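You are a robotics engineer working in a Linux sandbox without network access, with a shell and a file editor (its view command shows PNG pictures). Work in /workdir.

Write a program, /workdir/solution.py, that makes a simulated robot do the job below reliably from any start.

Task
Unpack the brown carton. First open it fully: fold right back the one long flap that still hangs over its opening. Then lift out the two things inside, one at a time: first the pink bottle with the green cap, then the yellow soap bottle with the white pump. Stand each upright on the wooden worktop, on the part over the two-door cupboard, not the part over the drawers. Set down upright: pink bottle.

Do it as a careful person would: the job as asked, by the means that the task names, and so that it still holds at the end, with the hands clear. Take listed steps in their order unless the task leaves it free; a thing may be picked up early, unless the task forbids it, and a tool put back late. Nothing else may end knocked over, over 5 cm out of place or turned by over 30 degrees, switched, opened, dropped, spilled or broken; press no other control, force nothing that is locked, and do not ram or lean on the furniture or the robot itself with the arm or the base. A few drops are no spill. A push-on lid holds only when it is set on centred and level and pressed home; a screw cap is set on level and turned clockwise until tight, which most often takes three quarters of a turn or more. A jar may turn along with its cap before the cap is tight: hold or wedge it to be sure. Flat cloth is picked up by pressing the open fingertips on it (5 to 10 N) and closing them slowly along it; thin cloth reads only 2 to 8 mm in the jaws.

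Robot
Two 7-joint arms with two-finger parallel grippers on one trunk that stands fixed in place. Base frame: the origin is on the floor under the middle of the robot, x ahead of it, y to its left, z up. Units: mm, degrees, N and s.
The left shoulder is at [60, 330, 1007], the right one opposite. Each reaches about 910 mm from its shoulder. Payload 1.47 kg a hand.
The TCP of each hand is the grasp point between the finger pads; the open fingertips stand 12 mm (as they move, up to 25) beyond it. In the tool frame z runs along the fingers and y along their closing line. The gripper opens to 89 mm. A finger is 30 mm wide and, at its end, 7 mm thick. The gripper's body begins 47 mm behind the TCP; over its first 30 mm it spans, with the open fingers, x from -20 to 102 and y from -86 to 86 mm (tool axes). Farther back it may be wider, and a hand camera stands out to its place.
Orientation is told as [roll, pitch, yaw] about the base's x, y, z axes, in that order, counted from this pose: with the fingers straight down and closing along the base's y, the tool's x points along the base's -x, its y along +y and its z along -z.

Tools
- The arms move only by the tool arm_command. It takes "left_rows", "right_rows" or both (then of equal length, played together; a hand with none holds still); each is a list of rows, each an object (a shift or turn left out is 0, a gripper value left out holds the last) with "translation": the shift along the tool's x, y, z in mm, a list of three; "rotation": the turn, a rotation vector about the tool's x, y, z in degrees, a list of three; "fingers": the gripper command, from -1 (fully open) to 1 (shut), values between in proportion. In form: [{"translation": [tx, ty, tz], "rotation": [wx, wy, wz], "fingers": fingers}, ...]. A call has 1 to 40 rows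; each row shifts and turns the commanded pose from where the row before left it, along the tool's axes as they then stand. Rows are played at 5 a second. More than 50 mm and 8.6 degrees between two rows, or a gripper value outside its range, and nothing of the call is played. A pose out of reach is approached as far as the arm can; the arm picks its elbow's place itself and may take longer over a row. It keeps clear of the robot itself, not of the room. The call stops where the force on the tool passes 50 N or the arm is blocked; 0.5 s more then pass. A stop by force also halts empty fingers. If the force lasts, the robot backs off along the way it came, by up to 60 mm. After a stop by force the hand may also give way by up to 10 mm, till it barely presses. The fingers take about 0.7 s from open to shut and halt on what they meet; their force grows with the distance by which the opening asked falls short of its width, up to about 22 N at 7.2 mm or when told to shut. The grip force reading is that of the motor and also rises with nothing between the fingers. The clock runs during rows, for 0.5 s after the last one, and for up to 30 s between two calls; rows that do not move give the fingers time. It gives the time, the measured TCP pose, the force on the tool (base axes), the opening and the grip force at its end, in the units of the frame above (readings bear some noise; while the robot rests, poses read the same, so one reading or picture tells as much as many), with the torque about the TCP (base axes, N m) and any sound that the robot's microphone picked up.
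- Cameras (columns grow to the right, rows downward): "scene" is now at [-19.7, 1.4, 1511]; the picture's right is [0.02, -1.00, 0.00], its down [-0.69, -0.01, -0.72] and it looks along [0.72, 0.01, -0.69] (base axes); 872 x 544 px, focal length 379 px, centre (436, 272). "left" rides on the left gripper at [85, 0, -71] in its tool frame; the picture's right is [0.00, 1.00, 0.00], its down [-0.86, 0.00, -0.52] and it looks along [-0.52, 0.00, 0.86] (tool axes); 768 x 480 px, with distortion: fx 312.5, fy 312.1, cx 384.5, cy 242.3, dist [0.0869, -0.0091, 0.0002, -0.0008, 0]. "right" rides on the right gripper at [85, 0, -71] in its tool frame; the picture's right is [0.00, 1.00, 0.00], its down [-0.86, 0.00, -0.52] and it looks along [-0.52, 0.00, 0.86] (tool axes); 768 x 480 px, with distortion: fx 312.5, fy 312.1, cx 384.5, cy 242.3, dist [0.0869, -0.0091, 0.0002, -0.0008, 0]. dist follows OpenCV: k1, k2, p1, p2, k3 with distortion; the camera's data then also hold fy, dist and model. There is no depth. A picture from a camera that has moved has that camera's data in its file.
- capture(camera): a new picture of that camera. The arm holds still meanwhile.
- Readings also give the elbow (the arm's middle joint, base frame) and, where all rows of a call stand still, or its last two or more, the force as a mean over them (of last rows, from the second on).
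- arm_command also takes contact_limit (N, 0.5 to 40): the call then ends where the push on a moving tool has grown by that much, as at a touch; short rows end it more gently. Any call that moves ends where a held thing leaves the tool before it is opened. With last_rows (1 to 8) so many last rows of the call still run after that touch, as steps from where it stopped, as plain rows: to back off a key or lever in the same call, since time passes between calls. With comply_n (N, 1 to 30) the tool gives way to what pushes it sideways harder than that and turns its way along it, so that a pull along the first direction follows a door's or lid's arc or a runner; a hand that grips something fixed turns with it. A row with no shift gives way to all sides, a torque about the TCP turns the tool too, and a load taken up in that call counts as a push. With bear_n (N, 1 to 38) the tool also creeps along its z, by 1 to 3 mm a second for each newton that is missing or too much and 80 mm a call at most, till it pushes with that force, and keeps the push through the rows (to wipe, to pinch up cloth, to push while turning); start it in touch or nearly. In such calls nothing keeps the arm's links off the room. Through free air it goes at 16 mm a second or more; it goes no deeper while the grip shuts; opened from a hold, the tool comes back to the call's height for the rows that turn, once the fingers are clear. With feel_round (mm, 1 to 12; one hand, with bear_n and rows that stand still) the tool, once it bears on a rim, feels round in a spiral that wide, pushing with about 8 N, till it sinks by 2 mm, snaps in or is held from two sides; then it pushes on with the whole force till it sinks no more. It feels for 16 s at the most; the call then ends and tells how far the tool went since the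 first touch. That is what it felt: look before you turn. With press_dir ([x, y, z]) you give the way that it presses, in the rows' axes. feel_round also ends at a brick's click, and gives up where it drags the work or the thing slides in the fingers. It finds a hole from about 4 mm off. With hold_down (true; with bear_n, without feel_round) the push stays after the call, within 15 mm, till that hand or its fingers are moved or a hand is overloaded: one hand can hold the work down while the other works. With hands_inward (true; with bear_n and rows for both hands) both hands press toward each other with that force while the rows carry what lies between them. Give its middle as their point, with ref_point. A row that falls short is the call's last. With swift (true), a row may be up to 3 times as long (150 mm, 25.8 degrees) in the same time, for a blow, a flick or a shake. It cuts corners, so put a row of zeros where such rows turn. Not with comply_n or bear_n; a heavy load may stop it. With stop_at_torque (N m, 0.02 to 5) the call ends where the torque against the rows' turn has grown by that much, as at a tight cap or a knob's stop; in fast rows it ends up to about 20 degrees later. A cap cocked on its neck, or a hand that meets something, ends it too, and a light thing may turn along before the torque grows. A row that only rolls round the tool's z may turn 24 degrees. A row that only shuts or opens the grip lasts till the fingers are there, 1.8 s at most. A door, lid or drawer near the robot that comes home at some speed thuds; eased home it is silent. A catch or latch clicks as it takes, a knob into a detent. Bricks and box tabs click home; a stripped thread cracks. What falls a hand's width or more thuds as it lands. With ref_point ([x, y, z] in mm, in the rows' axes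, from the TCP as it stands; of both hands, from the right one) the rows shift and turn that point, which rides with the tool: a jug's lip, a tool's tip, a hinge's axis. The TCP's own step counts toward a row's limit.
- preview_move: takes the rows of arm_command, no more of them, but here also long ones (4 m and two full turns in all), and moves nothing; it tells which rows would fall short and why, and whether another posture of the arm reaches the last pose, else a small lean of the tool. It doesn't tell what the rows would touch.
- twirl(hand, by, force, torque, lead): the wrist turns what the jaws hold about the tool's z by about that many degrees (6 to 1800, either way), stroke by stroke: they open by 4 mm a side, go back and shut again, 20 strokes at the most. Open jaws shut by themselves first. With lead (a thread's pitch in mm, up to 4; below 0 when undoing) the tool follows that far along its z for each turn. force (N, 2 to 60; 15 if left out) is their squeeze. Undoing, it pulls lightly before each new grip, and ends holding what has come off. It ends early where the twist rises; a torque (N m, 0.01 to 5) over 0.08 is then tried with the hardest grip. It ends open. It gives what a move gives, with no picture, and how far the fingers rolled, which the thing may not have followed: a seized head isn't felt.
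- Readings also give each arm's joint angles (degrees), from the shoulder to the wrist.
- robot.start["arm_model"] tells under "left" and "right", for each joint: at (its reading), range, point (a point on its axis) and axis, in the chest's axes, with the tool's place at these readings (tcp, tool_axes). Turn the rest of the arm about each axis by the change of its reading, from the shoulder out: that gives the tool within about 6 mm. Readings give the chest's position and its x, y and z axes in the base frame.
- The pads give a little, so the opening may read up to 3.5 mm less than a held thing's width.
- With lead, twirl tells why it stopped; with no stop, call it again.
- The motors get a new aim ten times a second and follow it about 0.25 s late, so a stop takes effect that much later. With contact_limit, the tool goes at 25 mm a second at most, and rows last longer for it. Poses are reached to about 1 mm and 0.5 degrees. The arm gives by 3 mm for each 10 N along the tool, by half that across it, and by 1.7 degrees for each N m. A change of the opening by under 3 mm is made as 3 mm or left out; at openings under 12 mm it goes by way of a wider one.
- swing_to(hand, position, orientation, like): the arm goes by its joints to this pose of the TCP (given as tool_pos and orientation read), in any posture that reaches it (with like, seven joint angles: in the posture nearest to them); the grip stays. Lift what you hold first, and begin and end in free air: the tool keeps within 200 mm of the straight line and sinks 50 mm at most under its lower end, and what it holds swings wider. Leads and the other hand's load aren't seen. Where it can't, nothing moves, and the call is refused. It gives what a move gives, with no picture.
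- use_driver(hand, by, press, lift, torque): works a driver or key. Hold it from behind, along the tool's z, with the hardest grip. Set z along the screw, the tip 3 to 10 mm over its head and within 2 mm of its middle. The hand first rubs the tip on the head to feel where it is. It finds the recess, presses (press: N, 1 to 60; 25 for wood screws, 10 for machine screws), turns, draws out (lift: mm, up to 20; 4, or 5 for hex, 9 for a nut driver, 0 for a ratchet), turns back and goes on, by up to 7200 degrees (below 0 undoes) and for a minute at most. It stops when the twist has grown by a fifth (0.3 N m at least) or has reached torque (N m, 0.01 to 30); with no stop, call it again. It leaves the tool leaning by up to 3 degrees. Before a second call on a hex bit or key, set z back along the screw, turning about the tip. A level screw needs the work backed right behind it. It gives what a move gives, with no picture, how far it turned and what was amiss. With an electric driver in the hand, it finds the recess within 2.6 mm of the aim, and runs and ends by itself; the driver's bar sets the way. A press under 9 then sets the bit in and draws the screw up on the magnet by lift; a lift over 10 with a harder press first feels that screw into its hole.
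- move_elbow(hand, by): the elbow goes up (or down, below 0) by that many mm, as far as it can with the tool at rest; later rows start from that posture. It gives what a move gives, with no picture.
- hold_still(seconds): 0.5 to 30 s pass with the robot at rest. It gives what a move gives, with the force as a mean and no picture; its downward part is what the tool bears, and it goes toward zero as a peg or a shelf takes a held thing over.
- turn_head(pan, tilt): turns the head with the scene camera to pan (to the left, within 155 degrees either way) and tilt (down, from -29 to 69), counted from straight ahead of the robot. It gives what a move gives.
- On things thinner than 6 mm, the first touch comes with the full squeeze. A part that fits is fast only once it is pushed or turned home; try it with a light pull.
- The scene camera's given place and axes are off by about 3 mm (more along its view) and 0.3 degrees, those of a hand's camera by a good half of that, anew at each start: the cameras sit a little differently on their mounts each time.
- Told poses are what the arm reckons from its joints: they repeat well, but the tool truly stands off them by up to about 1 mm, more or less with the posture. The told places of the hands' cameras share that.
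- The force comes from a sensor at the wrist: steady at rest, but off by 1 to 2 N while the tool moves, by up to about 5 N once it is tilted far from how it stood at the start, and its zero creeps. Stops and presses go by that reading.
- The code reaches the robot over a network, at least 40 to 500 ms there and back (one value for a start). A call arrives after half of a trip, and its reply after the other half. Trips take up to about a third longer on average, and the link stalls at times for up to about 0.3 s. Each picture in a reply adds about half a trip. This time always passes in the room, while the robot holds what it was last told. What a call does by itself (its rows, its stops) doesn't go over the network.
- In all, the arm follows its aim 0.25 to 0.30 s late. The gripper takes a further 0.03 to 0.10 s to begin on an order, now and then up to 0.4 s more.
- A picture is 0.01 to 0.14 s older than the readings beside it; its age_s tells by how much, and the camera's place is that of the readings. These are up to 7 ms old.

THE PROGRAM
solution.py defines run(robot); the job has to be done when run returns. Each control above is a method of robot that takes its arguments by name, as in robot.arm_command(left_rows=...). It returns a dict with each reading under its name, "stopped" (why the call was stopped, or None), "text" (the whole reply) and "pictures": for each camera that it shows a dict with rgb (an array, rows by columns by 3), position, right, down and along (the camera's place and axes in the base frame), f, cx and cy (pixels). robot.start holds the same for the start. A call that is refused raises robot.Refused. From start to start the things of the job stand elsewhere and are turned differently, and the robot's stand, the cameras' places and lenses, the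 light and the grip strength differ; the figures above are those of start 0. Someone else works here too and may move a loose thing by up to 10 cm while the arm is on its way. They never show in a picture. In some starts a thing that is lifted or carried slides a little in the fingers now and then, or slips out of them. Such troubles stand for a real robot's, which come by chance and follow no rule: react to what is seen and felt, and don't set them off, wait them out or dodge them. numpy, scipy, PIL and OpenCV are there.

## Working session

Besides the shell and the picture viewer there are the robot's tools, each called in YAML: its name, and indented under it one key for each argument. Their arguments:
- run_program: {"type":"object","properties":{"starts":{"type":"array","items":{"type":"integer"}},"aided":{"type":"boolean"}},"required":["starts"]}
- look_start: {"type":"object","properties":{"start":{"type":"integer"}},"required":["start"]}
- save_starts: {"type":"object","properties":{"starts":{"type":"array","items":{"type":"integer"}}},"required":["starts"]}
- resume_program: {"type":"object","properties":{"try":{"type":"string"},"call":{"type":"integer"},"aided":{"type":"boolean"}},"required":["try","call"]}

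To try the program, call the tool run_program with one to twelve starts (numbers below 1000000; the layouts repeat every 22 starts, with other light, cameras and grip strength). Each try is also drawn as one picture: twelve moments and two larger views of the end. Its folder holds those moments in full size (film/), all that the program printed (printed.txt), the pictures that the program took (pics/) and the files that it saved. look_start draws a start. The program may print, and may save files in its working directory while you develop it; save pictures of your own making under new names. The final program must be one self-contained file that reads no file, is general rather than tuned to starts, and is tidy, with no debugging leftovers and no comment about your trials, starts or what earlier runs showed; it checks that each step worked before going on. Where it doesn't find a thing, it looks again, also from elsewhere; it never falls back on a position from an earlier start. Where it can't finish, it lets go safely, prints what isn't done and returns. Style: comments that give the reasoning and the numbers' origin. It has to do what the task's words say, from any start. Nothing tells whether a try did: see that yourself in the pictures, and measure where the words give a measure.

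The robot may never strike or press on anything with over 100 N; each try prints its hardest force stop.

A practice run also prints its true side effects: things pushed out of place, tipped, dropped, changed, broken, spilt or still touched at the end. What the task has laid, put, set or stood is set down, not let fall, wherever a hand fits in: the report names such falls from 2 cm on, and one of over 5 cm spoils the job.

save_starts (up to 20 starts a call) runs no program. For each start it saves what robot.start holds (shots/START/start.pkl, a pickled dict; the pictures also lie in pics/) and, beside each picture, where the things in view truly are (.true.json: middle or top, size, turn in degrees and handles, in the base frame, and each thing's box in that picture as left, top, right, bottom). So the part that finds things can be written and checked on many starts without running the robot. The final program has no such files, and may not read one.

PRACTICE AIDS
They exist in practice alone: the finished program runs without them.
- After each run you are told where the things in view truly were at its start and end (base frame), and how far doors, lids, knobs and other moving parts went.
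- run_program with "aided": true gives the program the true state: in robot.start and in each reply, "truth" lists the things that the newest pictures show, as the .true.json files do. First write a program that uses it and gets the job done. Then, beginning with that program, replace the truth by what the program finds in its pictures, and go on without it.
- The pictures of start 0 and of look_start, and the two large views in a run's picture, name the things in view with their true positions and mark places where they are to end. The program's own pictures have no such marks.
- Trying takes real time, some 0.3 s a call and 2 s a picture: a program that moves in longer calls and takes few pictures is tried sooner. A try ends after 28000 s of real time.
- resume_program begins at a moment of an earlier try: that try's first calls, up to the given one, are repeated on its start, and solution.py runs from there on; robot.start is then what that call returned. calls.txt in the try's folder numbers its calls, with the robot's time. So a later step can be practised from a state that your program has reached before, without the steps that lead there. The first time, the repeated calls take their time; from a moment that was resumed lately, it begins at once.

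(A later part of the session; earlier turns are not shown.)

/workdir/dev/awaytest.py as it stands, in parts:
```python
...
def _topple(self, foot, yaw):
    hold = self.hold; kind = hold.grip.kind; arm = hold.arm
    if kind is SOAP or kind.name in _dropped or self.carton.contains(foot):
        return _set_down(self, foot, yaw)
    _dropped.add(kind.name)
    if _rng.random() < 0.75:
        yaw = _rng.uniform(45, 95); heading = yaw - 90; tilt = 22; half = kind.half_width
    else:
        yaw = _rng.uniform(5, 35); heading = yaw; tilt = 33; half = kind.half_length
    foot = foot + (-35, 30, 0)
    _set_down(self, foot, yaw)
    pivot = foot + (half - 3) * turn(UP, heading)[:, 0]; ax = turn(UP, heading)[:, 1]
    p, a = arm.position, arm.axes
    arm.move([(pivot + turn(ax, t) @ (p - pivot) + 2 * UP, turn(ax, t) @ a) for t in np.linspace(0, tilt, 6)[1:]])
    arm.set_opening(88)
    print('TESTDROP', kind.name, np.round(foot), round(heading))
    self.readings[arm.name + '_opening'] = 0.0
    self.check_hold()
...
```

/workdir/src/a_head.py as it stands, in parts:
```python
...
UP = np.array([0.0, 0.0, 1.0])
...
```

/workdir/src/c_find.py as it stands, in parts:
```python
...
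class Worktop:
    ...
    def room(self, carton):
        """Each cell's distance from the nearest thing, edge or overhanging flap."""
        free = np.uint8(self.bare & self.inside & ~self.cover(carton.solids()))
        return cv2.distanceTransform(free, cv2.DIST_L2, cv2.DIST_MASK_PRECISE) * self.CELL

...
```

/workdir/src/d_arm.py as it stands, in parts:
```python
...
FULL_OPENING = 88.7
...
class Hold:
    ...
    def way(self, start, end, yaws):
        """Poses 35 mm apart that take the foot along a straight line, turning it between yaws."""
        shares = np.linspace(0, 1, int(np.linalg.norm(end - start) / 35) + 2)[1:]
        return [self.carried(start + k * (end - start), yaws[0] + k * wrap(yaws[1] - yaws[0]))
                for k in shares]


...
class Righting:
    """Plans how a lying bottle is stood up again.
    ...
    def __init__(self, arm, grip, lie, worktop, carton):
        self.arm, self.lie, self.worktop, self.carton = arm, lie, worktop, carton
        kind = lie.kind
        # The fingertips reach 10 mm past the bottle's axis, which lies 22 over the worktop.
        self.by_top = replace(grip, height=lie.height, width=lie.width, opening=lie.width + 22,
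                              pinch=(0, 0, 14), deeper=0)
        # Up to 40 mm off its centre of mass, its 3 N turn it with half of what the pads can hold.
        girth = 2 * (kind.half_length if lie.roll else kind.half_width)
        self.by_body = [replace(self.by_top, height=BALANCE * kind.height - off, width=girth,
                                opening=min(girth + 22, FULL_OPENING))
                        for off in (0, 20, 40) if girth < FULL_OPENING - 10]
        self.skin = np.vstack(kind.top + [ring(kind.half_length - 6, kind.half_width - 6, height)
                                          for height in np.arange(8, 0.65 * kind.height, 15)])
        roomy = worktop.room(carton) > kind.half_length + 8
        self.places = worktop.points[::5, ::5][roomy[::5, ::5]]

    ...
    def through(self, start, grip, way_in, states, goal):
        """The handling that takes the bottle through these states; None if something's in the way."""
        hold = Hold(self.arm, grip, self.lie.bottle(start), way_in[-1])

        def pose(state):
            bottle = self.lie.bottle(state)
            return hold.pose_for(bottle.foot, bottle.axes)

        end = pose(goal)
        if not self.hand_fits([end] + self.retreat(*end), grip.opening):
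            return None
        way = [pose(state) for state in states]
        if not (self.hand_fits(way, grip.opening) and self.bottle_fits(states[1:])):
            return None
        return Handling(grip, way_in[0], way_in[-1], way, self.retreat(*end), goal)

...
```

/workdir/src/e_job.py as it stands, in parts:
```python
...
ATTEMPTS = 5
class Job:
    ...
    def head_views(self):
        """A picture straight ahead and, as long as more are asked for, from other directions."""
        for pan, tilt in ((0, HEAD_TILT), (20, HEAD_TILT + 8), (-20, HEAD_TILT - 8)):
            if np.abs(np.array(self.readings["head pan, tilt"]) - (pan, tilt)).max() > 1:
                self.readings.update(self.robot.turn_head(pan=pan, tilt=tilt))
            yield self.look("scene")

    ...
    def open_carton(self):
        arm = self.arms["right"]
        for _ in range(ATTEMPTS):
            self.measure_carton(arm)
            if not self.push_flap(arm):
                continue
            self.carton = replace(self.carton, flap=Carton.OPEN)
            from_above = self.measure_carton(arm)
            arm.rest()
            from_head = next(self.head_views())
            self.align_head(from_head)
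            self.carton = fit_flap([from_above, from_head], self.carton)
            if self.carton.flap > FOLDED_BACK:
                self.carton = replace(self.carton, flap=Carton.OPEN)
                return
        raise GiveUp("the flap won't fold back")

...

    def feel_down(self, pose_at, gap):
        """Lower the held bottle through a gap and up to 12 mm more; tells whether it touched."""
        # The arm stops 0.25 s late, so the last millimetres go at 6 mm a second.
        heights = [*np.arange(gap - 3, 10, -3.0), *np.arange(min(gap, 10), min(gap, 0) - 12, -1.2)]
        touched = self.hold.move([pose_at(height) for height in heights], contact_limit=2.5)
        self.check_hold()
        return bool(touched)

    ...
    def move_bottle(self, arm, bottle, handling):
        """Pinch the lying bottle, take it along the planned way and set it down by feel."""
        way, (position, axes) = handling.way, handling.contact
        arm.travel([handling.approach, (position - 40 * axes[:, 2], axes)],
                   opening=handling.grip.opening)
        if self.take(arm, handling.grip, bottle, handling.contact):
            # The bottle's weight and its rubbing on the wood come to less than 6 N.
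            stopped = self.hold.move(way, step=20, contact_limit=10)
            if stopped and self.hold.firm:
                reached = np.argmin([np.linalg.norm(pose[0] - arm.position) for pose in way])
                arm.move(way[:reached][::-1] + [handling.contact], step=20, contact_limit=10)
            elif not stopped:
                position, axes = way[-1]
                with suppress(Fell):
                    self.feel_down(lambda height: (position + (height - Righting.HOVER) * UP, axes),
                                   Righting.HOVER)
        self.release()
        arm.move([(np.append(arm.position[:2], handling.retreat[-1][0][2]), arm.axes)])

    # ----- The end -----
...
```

run_program:
  starts: [160,156,158,164,168,170]
  aided: true

```text
start 160: the program ran to its end; ended at 193 s after 86 calls; force stops 0; side effects: none; picture: runs/034_start160/film.png
truly, at the start (base frame, mm): right outer carton flap middle [649.0, -50.0, 1076.0], turned to 35.0 degrees (shut 0.0, open 170.0); conditioner bottle middle [603.0, 0.0, 972.0], turned 0.0 degrees; hand soap bottle middle [603.0, -100.0, 945.0], turned 0.0 degrees; left outer carton flap middle [489.0, -50.0, 1060.0], turned to 170.0 degrees (shut 0.0, open 170.0); front inner carton flap middle [603.0, -201.0, 1056.0], turned to 170.0 degrees (shut 0.0, open 170.0); soap pump middle [597.0, -104.0, 1033.0], slid to -0.0 (shut 0.0, open 13.0); conditioner bottle flip lid middle [603.0, 0.0, 1075.0], turned to -0.0 degrees (shut 0.0, open 150.0); rear inner carton flap middle [603.0, 101.0, 1056.0], turned to 170.0 degrees (shut 0.0, open 170.0); printed carton middle [603.0, -50.0, 961.0], turned 0.0 degrees
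truly, at the end (base frame, mm): right outer carton flap middle [717.0, -50.0, 1060.0], turned to 170.0 degrees (shut 0.0, open 170.0); conditioner bottle middle [579.0, 429.0, 967.0], turned 1.0 degrees; supply cupboard worktop top [798.0, 50.0, 870.0], turned -90.0 degrees; hand soap bottle middle [603.0, -100.0, 945.0], turned 0.0 degrees; conditioner bottle flip lid middle [579.0, 429.0, 1070.0], turned to -0.0 degrees (shut 0.0, open 150.0); front inner carton flap middle [603.0, -201.0, 1056.0], turned to 170.0 degrees (shut 0.0, open 170.0); left outer carton flap middle [489.0, -50.0, 1060.0], turned to 170.0 degrees (shut 0.0, open 170.0); rear inner carton flap middle [603.0, 101.0, 1056.0], turned to 170.0 degrees (shut 0.0, open 170.0)
truly, parts that move: right outer carton flap turns from 0 (shut) to 170 (open) degrees: 35 at the start, 35 to 170 on the way, 170 at the end; left outer carton flap turns from 0 (shut) to 170 (open) degrees: 170 at the start, 170 to 170 on the way, 170 at the end; front inner carton flap turns from 0 (shut) to 170 (open) degrees: 170 at the start, 170 to 170 on the way, 170 at the end; soap pump slides from 0 (shut) to 13 (open) mm: -0 at the start, -0 to -0 on the way, -0 at the end; conditioner bottle flip lid turns from 0 (shut) to 150 (open) degrees: -0 at the start, -0 to 0.1 on the way, -0 at the end; rear inner carton flap turns from 0 (shut) to 170 (open) degrees: 170 at the start, 170 to 170 on the way, 170 at the end; spray bottle trigger turns from 0 (shut) to 20 (open) degrees: -0 at the start, -0 to -0 on the way, -0 at the end; ink pad lid turns from 0 (shut) to 180 (open) degrees: 180 at the start, 180 to 180 on the way, 180 at the end
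TESTDROP pink bottle [705. 269. 871.] -33
Looking for it, as the pink bottle slipped out of the fingers.
Done: the carton is open and both bottles stand on the worktop over the cupboard.

start 156: the program ran to its end; ended at 191 s after 96 calls; force stops 0; side effects: none; picture: runs/034_start156/film.png
truly, at the start (base frame, mm): right outer carton flap middle [713.0, -100.0, 1076.0], turned to 35.0 degrees (shut 0.0, open 170.0); conditioner bottle middle [667.0, -50.0, 972.0], turned 0.0 degrees; hand soap bottle middle [667.0, -150.0, 945.0], turned 0.0 degrees; left outer carton flap middle [553.0, -100.0, 1060.0], turned to 170.0 degrees (shut 0.0, open 170.0); rear inner carton flap middle [667.0, 51.0, 1056.0], turned to 170.0 degrees (shut 0.0, open 170.0)
truly, at the end (base frame, mm): right outer carton flap middle [781.0, -100.0, 1060.0], turned to 170.0 degrees (shut 0.0, open 170.0); conditioner bottle middle [580.0, 393.0, 967.0], turned 13.0 degrees; supply cupboard worktop top [798.0, 0.0, 870.0], turned -90.0 degrees; hand soap bottle middle [667.0, -150.0, 945.0], turned 0.0 degrees; conditioner bottle flip lid middle [580.0, 392.0, 1070.0], turned to -0.0 degrees (shut 0.0, open 150.0); front inner carton flap middle [667.0, -251.0, 1056.0], turned to 170.0 degrees (shut 0.0, open 170.0); left outer carton flap middle [553.0, -100.0, 1060.0], turned to 170.0 degrees (shut 0.0, open 170.0)
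truly, parts that move: right outer carton flap turns from 0 (shut) to 170 (open) degrees: 35 at the start, 35 to 170 on the way, 170 at the end; left outer carton flap turns from 0 (shut) to 170 (open) degrees: 170 at the start, 170 to 170 on the way, 170 at the end; rear inner carton flap turns from 0 (shut) to 170 (open) degrees: 170 at the start, 170 to 170 on the way, 170 at the end; front inner carton flap turns from 0 (shut) to 170 (open) degrees: 170 at the start, 170 to 170 on the way, 170 at the end; conditioner bottle flip lid turns from 0 (shut) to 150 (open) degrees: -0 at the start, -0 to -0 on the way, -0 at the end; soap pump slides from 0 (shut) to 13 (open) mm: -0 at the start, -0 to -0 on the way, -0 at the end; spray bottle trigger turns from 0 (shut) to 20 (open) degrees: -0 at the start, -0 to -0 on the way, -0 at the end; ink pad lid turns from 0 (shut) to 180 (open) degrees: 180 at the start, 180 to 180 on the way, 180 at the end
TESTDROP pink bottle [713. 172. 869.] -16
Looking for it, as the pink bottle slipped out of the fingers.
Done: the carton is open and both bottles stand on the worktop over the cupboard.

start 158: the program ran to its end; ended at 179 s after 76 calls; force stops 0; side effects: stamp tipped; stamp was pushed out of place; picture: runs/034_start158/film.png
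truly, at the start (base frame, mm): right outer carton flap middle [706.0, -50.0, 1076.0], turned to 35.0 degrees (shut 0.0, open 170.0); conditioner bottle middle [660.0, 0.0, 972.0], turned 0.0 degrees; hand soap bottle middle [660.0, -100.0, 945.0], turned 0.0 degrees; left outer carton flap middle [546.0, -50.0, 1060.0], turned to 170.0 degrees (shut 0.0, open 170.0); rear inner carton flap middle [660.0, 101.0, 1056.0], turned to 170.0 degrees (shut 0.0, open 170.0); conditioner bottle flip lid middle [660.0, 0.0, 1075.0], turned to -0.0 degrees (shut 0.0, open 150.0); soap pump middle [654.0, -104.0, 1033.0], slid to -0.0 (shut 0.0, open 13.0); front inner carton flap middle [660.0, -201.0, 1056.0], turned to 170.0 degrees (shut 0.0, open 170.0)
truly, at the end (base frame, mm): right outer carton flap middle [774.0, -50.0, 1060.0], turned to 170.0 degrees (shut 0.0, open 170.0); conditioner bottle middle [722.0, 287.0, 967.0], turned 92.0 degrees; supply cupboard worktop top [798.0, 50.0, 870.0], turned -90.0 degrees; hand soap bottle middle [660.0, -100.0, 945.0], turned 0.0 degrees; front inner carton flap middle [660.0, -201.0, 1056.0], turned to 170.0 degrees (shut 0.0, open 170.0); conditioner bottle flip lid middle [723.0, 287.0, 1070.0], turned to -0.0 degrees (shut 0.0, open 150.0)
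truly, parts that move: right outer carton flap turns from 0 (shut) to 170 (open) degrees: 35 at the start, 35 to 170 on the way, 170 at the end; left outer carton flap turns from 0 (shut) to 170 (open) degrees: 170 at the start, 170 to 170 on the way, 170 at the end; rear inner carton flap turns from 0 (shut) to 170 (open) degrees: 170 at the start, 170 to 170 on the way, 170 at the end; conditioner bottle flip lid turns from 0 (shut) to 150 (open) degrees: -0 at the start, -0 to 0.1 on the way, -0 at the end; soap pump slides from 0 (shut) to 13 (open) mm: -0 at the start, -0 to -0 on the way, -0 at the end; front inner carton flap turns from 0 (shut) to 170 (open) degrees: 170 at the start, 170 to 170 on the way, 170 at the end; spray bottle trigger turns from 0 (shut) to 20 (open) degrees: -0 at the start, -0 to -0 on the way, -0 at the end; ink pad lid turns from 0 (shut) to 180 (open) degrees: 180 at the start, 180 to 180 on the way, 180 at the end
TESTDROP pink bottle [709. 226. 872.] 20
Looking for it, as the pink bottle slipped out of the fingers.
Done: the carton is open and both bottles stand on the worktop over the cupboard.

start 164: the program ran to its end; ended at 234 s after 112 calls; force stops 0; side effects: conditioner tipped; picture: runs/034_start164/film.png
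truly, at the start (base frame, mm): right outer carton flap middle [650.0, -50.0, 1076.0], turned to 35.0 degrees (shut 0.0, open 170.0); conditioner bottle middle [604.0, 0.0, 972.0], turned 0.0 degrees; hand soap bottle middle [604.0, -100.0, 945.0], turned 0.0 degrees; left outer carton flap middle [490.0, -50.0, 1060.0], turned to 170.0 degrees (shut 0.0, open 170.0); front inner carton flap middle [604.0, -201.0, 1056.0], turned to 170.0 degrees (shut 0.0, open 170.0); soap pump middle [598.0, -104.0, 1033.0], slid to -0.0 (shut 0.0, open 13.0); conditioner bottle flip lid middle [604.0, 0.0, 1075.0], turned to -0.0 degrees (shut 0.0, open 150.0); rear inner carton flap middle [604.0, 101.0, 1056.0], turned to 170.0 degrees (shut 0.0, open 170.0); printed carton middle [604.0, -50.0, 961.0], turned 0.0 degrees
truly, at the end (base frame, mm): right outer carton flap middle [718.0, -50.0, 1060.0], turned to 170.0 degrees (shut 0.0, open 170.0); conditioner bottle middle [566.0, 340.0, 893.0], turned 152.0 degrees; supply cupboard worktop top [798.0, 50.0, 870.0], turned -90.0 degrees; hand soap bottle middle [604.0, -100.0, 945.0], turned 0.0 degrees; front inner carton flap middle [604.0, -201.0, 1056.0], turned to 170.0 degrees (shut 0.0, open 170.0); left outer carton flap middle [490.0, -50.0, 1060.0], turned to 170.0 degrees (shut 0.0, open 170.0); rear inner carton flap middle [604.0, 101.0, 1056.0], turned to 170.0 degrees (shut 0.0, open 170.0)
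truly, parts that move: right outer carton flap turns from 0 (shut) to 170 (open) degrees: 35 at the start, 35 to 170 on the way, 170 at the end; left outer carton flap turns from 0 (shut) to 170 (open) degrees: 170 at the start, 170 to 170 on the way, 170 at the end; front inner carton flap turns from 0 (shut) to 170 (open) degrees: 170 at the start, 170 to 170 on the way, 170 at the end; soap pump slides from 0 (shut) to 13 (open) mm: -0 at the start, -0 to -0 on the way, -0 at the end; conditioner bottle flip lid turns from 0 (shut) to 150 (open) degrees: -0 at the start, -0 to 0.1 on the way, 0 at the end; rear inner carton flap turns from 0 (shut) to 170 (open) degrees: 170 at the start, 170 to 170 on the way, 170 at the end; spray bottle trigger turns from 0 (shut) to 20 (open) degrees: -0 at the start, -0 to -0 on the way, -0 at the end; ink pad lid turns from 0 (shut) to 180 (open) degrees: 180 at the start, 180 to 180 on the way, 180 at the end
TESTDROP pink bottle [701. 263. 872.] 34
Looking for it, as the pink bottle slipped out of the fingers.
Stopped, as the pink bottle won't be stood up. Not done: stand the pink bottle on the worktop; stand the soap bottle on the worktop.

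start 168: the program ran to its end; ended at 104 s after 51 calls; force stops 0; side effects: none; picture: runs/034_start168/film.png
truly, at the start (base frame, mm): right outer carton flap middle [735.0, -50.0, 1076.0], turned to 35.0 degrees (shut 0.0, open 170.0); conditioner bottle middle [689.0, 0.0, 972.0], turned 0.0 degrees; hand soap bottle middle [689.0, -100.0, 945.0], turned 0.0 degrees; left outer carton flap middle [575.0, -50.0, 1060.0], turned to 170.0 degrees (shut 0.0, open 170.0); front inner carton flap middle [689.0, -201.0, 1056.0], turned to 170.0 degrees (shut 0.0, open 170.0); soap pump middle [683.0, -104.0, 1033.0], slid to -0.0 (shut 0.0, open 13.0); conditioner bottle flip lid middle [689.0, 0.0, 1075.0], turned to -0.0 degrees (shut 0.0, open 150.0); rear inner carton flap middle [689.0, 101.0, 1056.0], turned to 170.0 degrees (shut 0.0, open 170.0); printed carton middle [689.0, -50.0, 961.0], turned 0.0 degrees
truly, at the end (base frame, mm): right outer carton flap middle [803.0, -50.0, 1060.0], turned to 170.0 degrees (shut 0.0, open 170.0); conditioner bottle middle [765.0, 216.0, 967.0], turned 78.0 degrees; supply cupboard worktop top [848.0, 50.0, 870.0], turned -90.0 degrees; hand soap bottle middle [689.0, -100.0, 945.0], turned 0.0 degrees
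truly, parts that move: right outer carton flap turns from 0 (shut) to 170 (open) degrees: 35 at the start, 35 to 170 on the way, 170 at the end; left outer carton flap turns from 0 (shut) to 170 (open) degrees: 170 at the start, 170 to 170 on the way, 170 at the end; front inner carton flap turns from 0 (shut) to 170 (open) degrees: 170 at the start, 170 to 170 on the way, 170 at the end; soap pump slides from 0 (shut) to 13 (open) mm: -0 at the start, -0 to -0 on the way, -0 at the end; conditioner bottle flip lid turns from 0 (shut) to 150 (open) degrees: -0 at the start, -0 to 0.1 on the way, -0 at the end; rear inner carton flap turns from 0 (shut) to 170 (open) degrees: 170 at the start, 170 to 170 on the way, 170 at the end; spray bottle trigger turns from 0 (shut) to 20 (open) degrees: -0 at the start, -0 to -0 on the way, -0 at the end; ink pad lid turns from 0 (shut) to 180 (open) degrees: 180 at the start, 180 to 180 on the way, 180 at the end
TESTDROP pink bottle [767. 220. 870.] -13
Looking for it, as the pink bottle slipped out of the fingers.
Done: the carton is open and both bottles stand on the worktop over the cupboard.

start 170: the program ran to its end; ended at 203 s after 87 calls; force stops 0; side effects: stamp was pushed out of place; picture: runs/034_start170/film.png
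truly, at the start (base frame, mm): right outer carton flap middle [678.0, 0.0, 1076.0], turned to 35.0 degrees (shut 0.0, open 170.0); conditioner bottle middle [632.0, 50.0, 972.0], turned 0.0 degrees; hand soap bottle middle [632.0, -50.0, 945.0], turned 0.0 degrees; left outer carton flap middle [518.0, 0.0, 1060.0], turned to 170.0 degrees (shut 0.0, open 170.0); rear inner carton flap middle [632.0, 151.0, 1056.0], turned to 170.0 degrees (shut 0.0, open 170.0); conditioner bottle flip lid middle [632.0, 50.0, 1075.0], turned to -0.0 degrees (shut 0.0, open 150.0); soap pump middle [626.0, -54.0, 1033.0], slid to -0.0 (shut 0.0, open 13.0); front inner carton flap middle [632.0, -151.0, 1056.0], turned to 170.0 degrees (shut 0.0, open 170.0); printed carton middle [632.0, 0.0, 961.0], turned 0.0 degrees
truly, at the end (base frame, mm): right outer carton flap middle [746.0, 0.0, 1060.0], turned to 170.0 degrees (shut 0.0, open 170.0); conditioner bottle middle [587.0, 389.0, 967.0], turned 115.0 degrees; supply cupboard worktop top [798.0, 100.0, 870.0], turned -90.0 degrees; hand soap bottle middle [632.0, -50.0, 945.0], turned 0.0 degrees; conditioner bottle flip lid middle [587.0, 389.0, 1070.0], turned to -0.0 degrees (shut 0.0, open 150.0); front inner carton flap middle [632.0, -151.0, 1056.0], turned to 170.0 degrees (shut 0.0, open 170.0); rear inner carton flap middle [632.0, 151.0, 1056.0], turned to 170.0 degrees (shut 0.0, open 170.0)
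truly, parts that move: right outer carton flap turns from 0 (shut) to 170 (open) degrees: 35 at the start, 35 to 170 on the way, 170 at the end; left outer carton flap turns from 0 (shut) to 170 (open) degrees: 170 at the start, 170 to 170 on the way, 170 at the end; rear inner carton flap turns from 0 (shut) to 170 (open) degrees: 170 at the start, 170 to 170 on the way, 170 at the end; conditioner bottle flip lid turns from 0 (shut) to 150 (open) degrees: -0 at the start, -0 to 0.2 on the way, -0 at the end; soap pump slides from 0 (shut) to 13 (open) mm: -0 at the start, -0 to -0 on the way, -0 at the end; front inner carton flap turns from 0 (shut) to 170 (open) degrees: 170 at the start, 170 to 170 on the way, 170 at the end; spray bottle trigger turns from 0 (shut) to 20 (open) degrees: -0 at the start, -0 to -0 on the way, -0 at the end; ink pad lid turns from 0 (shut) to 180 (open) degrees: 180 at the start, 180 to 180 on the way, 180 at the end
The pink bottle slipped out of the fingers; taking it again.
TESTDROP pink bottle [701. 280. 870.] 23
Looking for it, as the pink bottle slipped out of the fingers.
Done: the carton is open and both bottles stand on the worktop over the cupboard.
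```

```bash
cd /workdir && for n in 158 170 164; do echo == $n; awk '/find_fallen/{f=1} f' runs/034_start$n/log.txt | grep -vE 'capture|carton_quality|^rest|^search_worktop|set_opening<(release|feel)|back_off|unwind|stands|preview_move ok|  plan ' | sed -E 's/<stand_up//; s/<handle//; s/<move_bottle//; s/: the force.*//; s/ q \[[^]]*\]//' | cut -c1-150; done; python - <<'P'
from PIL import Image
import glob,numpy as np
rows=[]
for n in (158,170,164):
    fs=sorted(glob.glob(f'/workdir/runs/034_start{n}/pics/*_scene.png'))
    fs=[f for f in fs if int(f.split('/')[-1][:3])>42]
    ims=[np.array(Image.open(f).convert('RGB').crop((180,140,460,360))) for f in fs][:5]
    ims+=[0*ims[0]]*(5-len(ims));rows.append(np.hstack(ims));print(n,[f[-13:-10] for f in fs])
Image.fromarray(np.vstack(rows)).save('/tmp/v.png')
P
```

```text
== 158
     find_fallen roll 0 [735.2 236.9 871.8  15.5   0. ] 1.46s
     handling [786.4 251.1 922.9] z [0.33, 0.09, -0.94] goal [556.5 292.6 871.8  75.5   0. ]
move_bottle l 8 t 95.2 [772.8, 246.2, 959.4] [-0.1, 19.7, -164.7] F [-0.2, 0.0, 0.3] op 66.8 
take l 4 t 97.6 [786.9, 252.0, 923.5] [0.1, 20.2, -164.6] F [0.1, 0.2, 0.5] op 66.8 
set_opening<shut l 2 t 99.3 [786.6, 251.9, 923.1] [0.0, 20.2, -164.4] F [-0.2, 0.0, 0.5] op 45.1 
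move_bottle l 30 t 116.7 [569.7, 344.2, 942.4] [-0.3, 19.8, -104.8] F [0.2, 0.0, -2.5] op 43.8 
feel_down l 22 t 119.9 [570.2, 343.9, 927.9] [0.1, 20.4, -104.2] F [0.0, -0.2, -1.7] op 43.8 stopped in row 12 (left hand)
move_bottle l 4 t 126.7 [563.9, 321.3, 1122.2] [0.1, 20.3, -104.2] F [0.2, 0.2, -0.2] op 66.5 
     find_fallen roll 90 [663.7 260.1 871.8  92.1   0. ] 1.58s
     handling [656.5 457.  905.9] z [0.02, -0.5, -0.87] goal [716.  288.  871.8   2.1  90. ]
move_bottle l 14 t 140.2 [657.6, 478.6, 941.8] [-0.4, 29.8, 91.8] F [0.0, 1.0, 0.0] op 61.9 
take l 5 t 142.7 [656.5, 456.0, 905.8] [0.2, 29.9, 92.1] F [-0.1, 0.6, 0.1] op 61.9 
set_opening<shut l 2 t 144.8 [656.5, 456.3, 906.2] [0.2, 29.9, 92.1] F [-0.3, 0.7, 0.2] op 40.9 
move_bottle l 25 t 158.2 [703.5, 287.8, 1088.4] [0.0, -59.7, 2.1] F [0.2, 0.8, -2.9] op 40.9 
feel_down l 22 t 162.7 [705.4, 287.9, 1066.1] [0.0, -60.5, 2.1] F [0.2, 0.6, -2.3] op 40.9 stopped in row 18 (left hand)
move_bottle l 1 t 168.8 [643.0, 285.3, 1121.7] [0.0, -60.6, 2.0] F [0.1, 0.5, 0.2] op 61.9 
== 170
     find_fallen roll 0 [725.7 285.9 870.3   9.9   0. ] 1.42s
     handling [758.3 291.6 921.5] z [0.34, 0.06, -0.94] goal [549.2 368.9 870.3  69.9   0. ]
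move_bottle l 7 t 118.6 [745.9, 287.3, 958.3] [0.2, 20.1, -170.0] F [-0.4, 0.1, -0.1] op 66.1 
take l 4 t 121.2 [757.9, 291.8, 921.4] [0.2, 20.1, -170.0] F [0.0, 0.1, -0.2] op 66.1 
set_opening<shut l 2 t 123.3 [758.0, 291.9, 921.9] [0.1, 19.8, -170.0] F [0.1, 0.2, 2.2] op 45.1 
move_bottle l 30 t 140.5 [559.9, 399.4, 940.8] [-0.3, 20.2, -110.1] F [-0.4, -0.1, -3.3] op 43.8 
feel_down l 22 t 143.3 [561.8, 400.3, 929.4] [0.3, 20.5, -110.2] F [-0.6, -0.3, -1.9] op 43.8 stopped in row 10 (left hand)
move_bottle l 4 t 150.9 [553.3, 377.8, 1120.5] [0.2, 19.8, -110.3] F [-0.1, 0.1, -0.3] op 66.5 
     find_fallen roll 90 [609.1 344.8 870.3  69.1   0. ] 1.43s
     handling [677.1 522.5 906.3] z [-0.01, -0.02, -1.0] goal [576.  382.  870.3  24.1  90. ]
move_bottle l 20 t 165.6 [677.8, 521.6, 947.1] [-0.1, 0.8, 68.7] F [0.0, -0.3, 0.3] op 61.9 
take l 5 t 168.2 [676.8, 522.5, 905.4] [-0.3, 1.3, 69.3] F [-0.4, 0.0, -0.2] op 61.9 
set_opening<shut l 2 t 169.9 [676.9, 522.2, 905.7] [-0.3, 1.3, 69.3] F [-0.5, 0.0, 0.0] op 40.9 
move_bottle l 24 t 182.9 [564.5, 376.5, 1080.7] [12.1, -88.9, 11.8] F [-0.2, 0.1, -3.9] op 40.9 
feel_down l 22 t 186.6 [563.3, 376.1, 1061.9] [15.6, -88.9, 8.3] F [-0.7, 0.3, -1.2] op 40.9 stopped in row 14 (left hand)
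move_bottle l 2 t 192.7 [499.2, 346.9, 1120.6] [-4.7, -88.7, 28.6] F [-0.3, -0.2, -0.4] op 61.9 
== 164
     find_fallen roll 90 [778.1 289.3 871.8 367.    0. ] 1.36s
     find_fallen roll 90 [778.9 289.  871.8 367.1   0. ] 1.39s
     handling [811.7 293.2 906.9] z [0.34, 0.04, -0.94] goal [545.7 333.2 871.8 427.1   0. ]
move_bottle l 7 t 92.8 [797.1, 292.1, 943.4] [-0.4, 20.0, -173.1] F [0.0, 0.3, -0.4] op 88.9 
take l 4 t 95.9 [812.6, 293.7, 906.9] [0.2, 20.0, -172.9] F [0.2, 0.2, 0.2] op 88.9 
set_opening<shut l 2 t 97.8 [812.6, 293.2, 907.1] [0.3, 20.1, -172.5] F [0.5, 0.5, 2.2] op 75.9 
move_bottle l 30 t 100.7 [812.1, 292.9, 957.7] [0.3, 19.7, -172.7] F [-0.1, 0.2, 0.0] op 0.0 stopped in row 3 (left hand): the held thing left the too
set_opening l 2 t 101.8 [812.2, 292.8, 957.7] [0.3, 19.7, -172.7] F [-0.1, 0.2, 0.3] op 0.0 
move_bottle l 3 t 106.6 [787.5, 290.7, 1099.9] [0.3, 19.7, -172.7] F [0.1, 0.4, 0.0] op 88.9 
     find_fallen roll 90 [773.4 295.  871.8   7.1   0. ] 1.30s
     find_fallen roll 90 [776.9 292.2 871.8   7.1   0. ] 1.34s
     handling [855.2 301.7 944.1] z [0.5, -0.02, -0.87] goal [723.9 264.  871.8   7.1   0. ]
slide_bottle l 7 t 123.5 [846.5, 302.4, 971.5] [-0.2, 30.3, 177.8] F [0.2, 0.2, 0.4] op 0.0 
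slide_bottle l 15 t 126.9 [855.1, 301.2, 943.0] [0.4, 30.1, 178.1] F [-0.2, 0.5, 0.9] op 0.0 stopped in row 13 (left hand)
slide_bottle l 8 t 129.3 [804.5, 273.9, 942.9] [-0.3, 30.7, 178.0] F [2.8, 1.9, 7.8] op 0.0 
slide_bottle l 6 t 131.3 [766.5, 273.6, 1112.6] [0.3, 29.2, 177.8] F [0.2, 0.5, -0.4] op 0.0 
     find_fallen roll 90 [731.3 266.7 871.8   7.8   0. ] 1.56s
     handling [809.5 277.3 944.1] z [0.5, -0.03, -0.87] goal [701.4 268.8 871.8   7.8   0. ]
slide_bottle l 7 t 146.3 [800.3, 276.9, 968.9] [0.1, 30.2, 176.0] F [-0.1, 0.1, 0.5] op 0.0 
slide_bottle l 14 t 149.5 [809.2, 277.2, 942.9] [0.2, 30.2, 176.0] F [0.1, 0.3, 1.2] op 0.0 stopped in row 13 (left hand)
slide_bottle l 4 t 151.1 [780.4, 278.5, 942.9] [-0.3, 30.5, 175.8] F [2.0, 0.2, 6.7] op 0.0 
slide_bottle l 6 t 153.1 [745.3, 282.7, 1115.1] [-0.2, 29.4, 175.8] F [0.3, 0.3, 0.2] op 0.0 
     find_fallen roll 90 [708.  267.7 871.8 367.7   0. ] 1.56s
     handling [780.5 277.5 906.9] z [0.34, 0.05, -0.94] goal [546.4 292.9 871.8 427.7   0. ]
move_bottle l 7 t 165.6 [766.0, 276.2, 944.6] [-0.2, 20.0, -172.3] F [-0.2, 0.2, 0.1] op 88.9 
take l 5 t 168.8 [781.5, 277.1, 906.8] [-0.1, 20.1, -172.4] F [0.1, 0.1, 0.6] op 88.9 
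set_opening<shut l 2 t 170.3 [781.4, 277.5, 907.3] [0.1, 20.2, -172.4] F [0.4, 0.1, 0.6] op 75.1 
move_bottle l 30 t 187.2 [573.9, 360.7, 927.0] [-0.1, 19.8, -112.6] F [-0.2, 0.1, -2.4] op 75.1 
feel_down l 22 t 191.1 [574.5, 360.4, 907.3] [-0.3, 20.3, -112.1] F [-0.4, -0.1, -1.5] op 75.1 stopped in row 16 (left hand)
move_bottle l 4 t 196.9 [564.6, 337.8, 1121.3] [-0.1, 20.3, -112.1] F [0.2, -0.1, 0.2] op 88.9 
     find_fallen roll 90 [545.7 297.7 871.8  67.4   0. ] 1.44s
     handling [620.2 476.4 907.3] z [-0.1, -0.24, -0.97] goal [576.  345.  871.8  22.4  90. ]
move_bottle l 18 t 209.8 [625.3, 486.3, 946.9] [-0.1, 14.5, 67.0] F [0.2, -0.7, 0.4] op 61.9 
take l 5 t 212.2 [620.8, 476.7, 907.3] [-0.3, 15.0, 67.6] F [-0.1, -0.7, 0.2] op 61.9 
set_opening<shut l 2 t 213.8 [620.5, 476.7, 907.7] [0.0, 15.2, 67.7] F [-0.5, -0.5, 0.2] op 40.8 
move_bottle l 24 t 217.5 [622.9, 456.0, 978.4] [-0.1, -8.1, 64.4] F [-0.2, -0.3, 0.2] op 0.0 stopped in row 7 (left hand): the held thing left the too
set_opening l 2 t 218.7 [622.9, 456.0, 978.4] [-0.1, -8.1, 64.4] F [0.0, -0.3, 0.3] op 0.0 
move_bottle l 2 t 223.1 [618.3, 447.4, 1121.8] [-0.1, -8.1, 64.5] F [-0.1, -0.2, 0.3] op 61.9 
158 ['043', '054', '073', '093', '094', '095']
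170 ['055', '057', '068', '087', '106', '107', '108']
164 ['053', '072', '087', '099', '117', '134']
```

View /tmp/v.png

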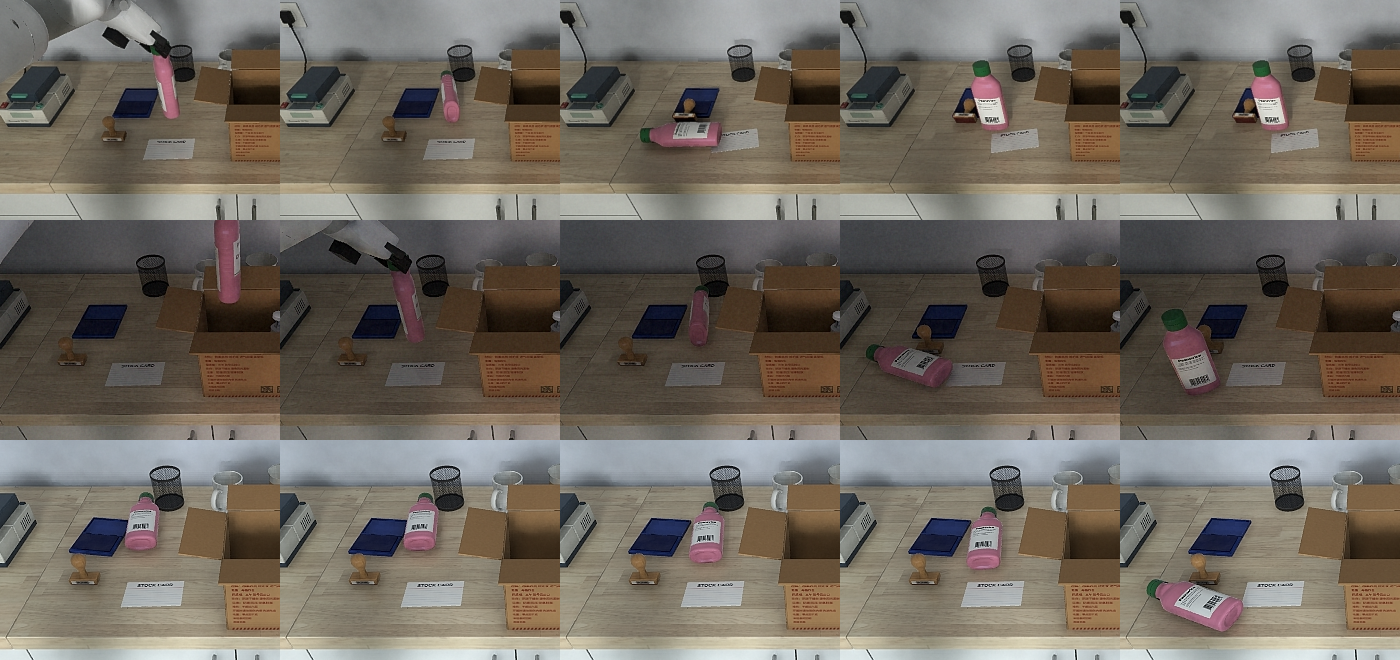

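```bash
cd /workdir && python - <<'P'
def sub(f,a,b):
    s=open(f).read(); assert s.count(a)==1,(f,a,s.count(a)); open(f,'w').write(s.replace(a,b))
sub('src/d_arm.py','''                                opening=min(girth + 22, FULL_OPENING))
''','''                                opening=min(girth + 22, FULL_OPENING), pinch=(0, 0, 8))
''')
sub('src/d_arm.py','''"""The handling that takes the bottle through these states; None if something's in the way."""''','''"""The handling that takes the bottle through these states; None if there's no room."""''')
sub('src/e_job.py','''    def feel_down(self, pose_at, gap):''','''    def feel_down(self, pose_at, gap, force=2.5):''')
sub('src/e_job.py','for height in heights], contact_limit=2.5)','for height in heights], contact_limit=force)')
sub('src/e_job.py','''                position, axes = way[-1]
                with suppress(Fell):
                    self.feel_down(lambda height: (position + (height - Righting.HOVER) * UP, axes),
                                   Righting.HOVER)
''','''                position, axes = way[-1]
                # Laid down, one end touches first. 8 N turn it in the pads till it lies all along,
                # so that it doesn't drop and roll when they open.
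                with suppress(Fell):
                    self.feel_down(lambda height: (position + (height - Righting.HOVER) * UP, axes),
                                   Righting.HOVER, force=2.5 if handling.goal[4] == 90 else 8)
''')
sub('src/e_job.py','''        from_head = next(self.head_views())
        for _ in range(ATTEMPTS):
''','''        from_head = next(self.head_views())
        for _ in range(2 * ATTEMPTS):       # it may take a slide, a shift and a raising
''')
P
sed -i 's/_rng.random() < 0.75/_rng.random() < 0.3/' dev/awaytest.py; dev/build.sh awaytest logwrap
```

```text
1775 lines
```

run_program:
  starts: [158,170,164,152]
  aided: true

```text
start 158: the program ran to its end; ended at 178 s after 76 calls; force stops 0; side effects: stamp was pushed out of place; picture: runs/035_start158/film.png
truly, at the start (base frame, mm): right outer carton flap middle [706.0, -50.0, 1076.0], turned to 35.0 degrees (shut 0.0, open 170.0); conditioner bottle middle [660.0, 0.0, 972.0], turned 0.0 degrees; hand soap bottle middle [660.0, -100.0, 945.0], turned 0.0 degrees; left outer carton flap middle [546.0, -50.0, 1060.0], turned to 170.0 degrees (shut 0.0, open 170.0); rear inner carton flap middle [660.0, 101.0, 1056.0], turned to 170.0 degrees (shut 0.0, open 170.0); conditioner bottle flip lid middle [660.0, 0.0, 1075.0], turned to -0.0 degrees (shut 0.0, open 150.0); soap pump middle [654.0, -104.0, 1033.0], slid to -0.0 (shut 0.0, open 13.0); front inner carton flap middle [660.0, -201.0, 1056.0], turned to 170.0 degrees (shut 0.0, open 170.0)
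truly, at the end (base frame, mm): right outer carton flap middle [774.0, -50.0, 1060.0], turned to 170.0 degrees (shut 0.0, open 170.0); conditioner bottle middle [584.0, 334.0, 967.0], turned 135.0 degrees; supply cupboard worktop top [798.0, 50.0, 870.0], turned -90.0 degrees; hand soap bottle middle [660.0, -100.0, 945.0], turned 0.0 degrees; conditioner bottle flip lid middle [584.0, 334.0, 1070.0], turned to -0.0 degrees (shut 0.0, open 150.0); front inner carton flap middle [660.0, -201.0, 1056.0], turned to 170.0 degrees (shut 0.0, open 170.0)
truly, parts that move: right outer carton flap turns from 0 (shut) to 170 (open) degrees: 35 at the start, 35 to 170 on the way, 170 at the end; left outer carton flap turns from 0 (shut) to 170 (open) degrees: 170 at the start, 170 to 170 on the way, 170 at the end; rear inner carton flap turns from 0 (shut) to 170 (open) degrees: 170 at the start, 170 to 170 on the way, 170 at the end; conditioner bottle flip lid turns from 0 (shut) to 150 (open) degrees: -0 at the start, -0 to 0.1 on the way, -0 at the end; soap pump slides from 0 (shut) to 13 (open) mm: -0 at the start, -0 to -0 on the way, -0 at the end; front inner carton flap turns from 0 (shut) to 170 (open) degrees: 170 at the start, 170 to 170 on the way, 170 at the end; spray bottle trigger turns from 0 (shut) to 20 (open) degrees: -0 at the start, -0 to -0 on the way, -0 at the end; ink pad lid turns from 0 (shut) to 180 (open) degrees: 180 at the start, 180 to 180 on the way, 180 at the end
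TESTDROP pink bottle [727. 221. 872.] 28
Looking for it, as the pink bottle slipped out of the fingers.
Done: the carton is open and both bottles stand on the worktop over the cupboard.

start 170: the program ran to its end; ended at 241 s after 99 calls; force stops 0; side effects: none; picture: runs/035_start170/film.png
truly, at the start (base frame, mm): right outer carton flap middle [678.0, 0.0, 1076.0], turned to 35.0 degrees (shut 0.0, open 170.0); conditioner bottle middle [632.0, 50.0, 972.0], turned 0.0 degrees; hand soap bottle middle [632.0, -50.0, 945.0], turned 0.0 degrees; left outer carton flap middle [518.0, 0.0, 1060.0], turned to 170.0 degrees (shut 0.0, open 170.0); rear inner carton flap middle [632.0, 151.0, 1056.0], turned to 170.0 degrees (shut 0.0, open 170.0); conditioner bottle flip lid middle [632.0, 50.0, 1075.0], turned to -0.0 degrees (shut 0.0, open 150.0); soap pump middle [626.0, -54.0, 1033.0], slid to -0.0 (shut 0.0, open 13.0); front inner carton flap middle [632.0, -151.0, 1056.0], turned to 170.0 degrees (shut 0.0, open 170.0); printed carton middle [632.0, 0.0, 961.0], turned 0.0 degrees
truly, at the end (base frame, mm): right outer carton flap middle [746.0, 0.0, 1060.0], turned to 170.0 degrees (shut 0.0, open 170.0); conditioner bottle middle [576.0, 381.0, 967.0], turned -65.0 degrees; supply cupboard worktop top [798.0, 100.0, 870.0], turned -90.0 degrees; hand soap bottle middle [632.0, -50.0, 945.0], turned 0.0 degrees; conditioner bottle flip lid middle [575.0, 381.0, 1070.0], turned to -0.0 degrees (shut 0.0, open 150.0); front inner carton flap middle [632.0, -151.0, 1056.0], turned to 170.0 degrees (shut 0.0, open 170.0); rear inner carton flap middle [632.0, 151.0, 1056.0], turned to 170.0 degrees (shut 0.0, open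 170.0)
truly, parts that move: right outer carton flap turns from 0 (shut) to 170 (open) degrees: 35 at the start, 35 to 170 on the way, 170 at the end; left outer carton flap turns from 0 (shut) to 170 (open) degrees: 170 at the start, 170 to 170 on the way, 170 at the end; rear inner carton flap turns from 0 (shut) to 170 (open) degrees: 170 at the start, 170 to 170 on the way, 170 at the end; conditioner bottle flip lid turns from 0 (shut) to 150 (open) degrees: -0 at the start, -0 to 0.2 on the way, -0 at the end; soap pump slides from 0 (shut) to 13 (open) mm: -0 at the start, -0 to -0 on the way, -0 at the end; front inner carton flap turns from 0 (shut) to 170 (open) degrees: 170 at the start, 170 to 170 on the way, 170 at the end; spray bottle trigger turns from 0 (shut) to 20 (open) degrees: -0 at the start, -0 to -0 on the way, -0 at the end; ink pad lid turns from 0 (shut) to 180 (open) degrees: 180 at the start, 180 to 180 on the way, 180 at the end
TESTDROP pink bottle [699. 277. 871.] 31
Looking for it, as the pink bottle slipped out of the fingers.
Done: the carton is open and both bottles stand on the worktop over the cupboard.

start 164: the program ran to its end; ended at 107 s after 59 calls; force stops 0; side effects: conditioner tipped; conditioner was dropped, not set down; conditioner bottle was let fall 6 cm into its place; picture: runs/035_start164/film.png
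truly, at the start (base frame, mm): right outer carton flap middle [650.0, -50.0, 1076.0], turned to 35.0 degrees (shut 0.0, open 170.0); conditioner bottle middle [604.0, 0.0, 972.0], turned 0.0 degrees; hand soap bottle middle [604.0, -100.0, 945.0], turned 0.0 degrees; left outer carton flap middle [490.0, -50.0, 1060.0], turned to 170.0 degrees (shut 0.0, open 170.0); front inner carton flap middle [604.0, -201.0, 1056.0], turned to 170.0 degrees (shut 0.0, open 170.0); soap pump middle [598.0, -104.0, 1033.0], slid to -0.0 (shut 0.0, open 13.0); conditioner bottle flip lid middle [604.0, 0.0, 1075.0], turned to -0.0 degrees (shut 0.0, open 150.0); rear inner carton flap middle [604.0, 101.0, 1056.0], turned to 170.0 degrees (shut 0.0, open 170.0); printed carton middle [604.0, -50.0, 961.0], turned 0.0 degrees
truly, at the end (base frame, mm): right outer carton flap middle [718.0, -50.0, 1060.0], turned to 170.0 degrees (shut 0.0, open 170.0); conditioner bottle middle [873.0, 234.0, 893.0], turned 128.0 degrees; supply cupboard worktop top [798.0, 50.0, 870.0], turned -90.0 degrees; hand soap bottle middle [604.0, -100.0, 945.0], turned 0.0 degrees; front inner carton flap middle [604.0, -201.0, 1056.0], turned to 170.0 degrees (shut 0.0, open 170.0); left outer carton flap middle [490.0, -50.0, 1060.0], turned to 170.0 degrees (shut 0.0, open 170.0); rear inner carton flap middle [604.0, 101.0, 1056.0], turned to 170.0 degrees (shut 0.0, open 170.0)
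truly, parts that move: right outer carton flap turns from 0 (shut) to 170 (open) degrees: 35 at the start, 35 to 170 on the way, 170 at the end; left outer carton flap turns from 0 (shut) to 170 (open) degrees: 170 at the start, 170 to 170 on the way, 170 at the end; front inner carton flap turns from 0 (shut) to 170 (open) degrees: 170 at the start, 170 to 170 on the way, 170 at the end; soap pump slides from 0 (shut) to 13 (open) mm: -0 at the start, -0 to -0 on the way, -0 at the end; conditioner bottle flip lid turns from 0 (shut) to 150 (open) degrees: -0 at the start, -0 to -0 on the way, 0 at the end; rear inner carton flap turns from 0 (shut) to 170 (open) degrees: 170 at the start, 170 to 170 on the way, 170 at the end; spray bottle trigger turns from 0 (shut) to 20 (open) degrees: -0 at the start, -0 to -0 on the way, -0 at the end; ink pad lid turns from 0 (shut) to 180 (open) degrees: 180 at the start, 180 to 180 on the way, 180 at the end
The pink bottle slipped out of the fingers; taking it again.
TESTDROP pink bottle [705. 269. 872.] 29
Looking for it, as the pink bottle slipped out of the fingers.
Stopped, as the pink bottle lies where it can't be stood up. Not done: stand the pink bottle on the worktop; stand the soap bottle on the worktop.

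start 152: the program ran to its end; ended at 485 s after 185 calls; force stops 0; side effects: conditioner tipped; picture: runs/035_start152/film.png
truly, at the start (base frame, mm): right outer carton flap middle [712.0, -50.0, 1076.0], turned to 35.0 degrees (shut 0.0, open 170.0); conditioner bottle middle [666.0, 0.0, 972.0], turned 0.0 degrees; hand soap bottle middle [666.0, -100.0, 945.0], turned 0.0 degrees; left outer carton flap middle [552.0, -50.0, 1060.0], turned to 170.0 degrees (shut 0.0, open 170.0); rear inner carton flap middle [666.0, 101.0, 1056.0], turned to 170.0 degrees (shut 0.0, open 170.0); conditioner bottle flip lid middle [666.0, 0.0, 1075.0], turned to -0.0 degrees (shut 0.0, open 150.0); front inner carton flap middle [666.0, -201.0, 1056.0], turned to 170.0 degrees (shut 0.0, open 170.0)
truly, at the end (base frame, mm): right outer carton flap middle [780.0, -50.0, 1060.0], turned to 170.0 degrees (shut 0.0, open 170.0); conditioner bottle middle [576.0, 404.0, 893.0], turned 145.0 degrees; supply cupboard worktop top [798.0, 50.0, 870.0], turned -90.0 degrees; hand soap bottle middle [666.0, -100.0, 945.0], turned 0.0 degrees; front inner carton flap middle [666.0, -201.0, 1056.0], turned to 170.0 degrees (shut 0.0, open 170.0)
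truly, parts that move: right outer carton flap turns from 0 (shut) to 170 (open) degrees: 35 at the start, 35 to 170 on the way, 170 at the end; left outer carton flap turns from 0 (shut) to 170 (open) degrees: 170 at the start, 170 to 170 on the way, 170 at the end; rear inner carton flap turns from 0 (shut) to 170 (open) degrees: 170 at the start, 170 to 170 on the way, 170 at the end; conditioner bottle flip lid turns from 0 (shut) to 150 (open) degrees: -0 at the start, -0 to 0.2 on the way, 0 at the end; front inner carton flap turns from 0 (shut) to 170 (open) degrees: 170 at the start, 170 to 170 on the way, 170 at the end; soap pump slides from 0 (shut) to 13 (open) mm: -0 at the start, -0 to -0 on the way, -0 at the end; spray bottle trigger turns from 0 (shut) to 20 (open) degrees: -0 at the start, -0 to -0 on the way, -0 at the end; ink pad lid turns from 0 (shut) to 180 (open) degrees: 180 at the start, 180 to 180 on the way, 180 at the end
TESTDROP pink bottle [705. 231. 871.] 21
Looking for it, as the pink bottle slipped out of the fingers.
Stopped, as the pink bottle won't be stood up. Not done: stand the pink bottle on the worktop; stand the soap bottle on the worktop.
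```

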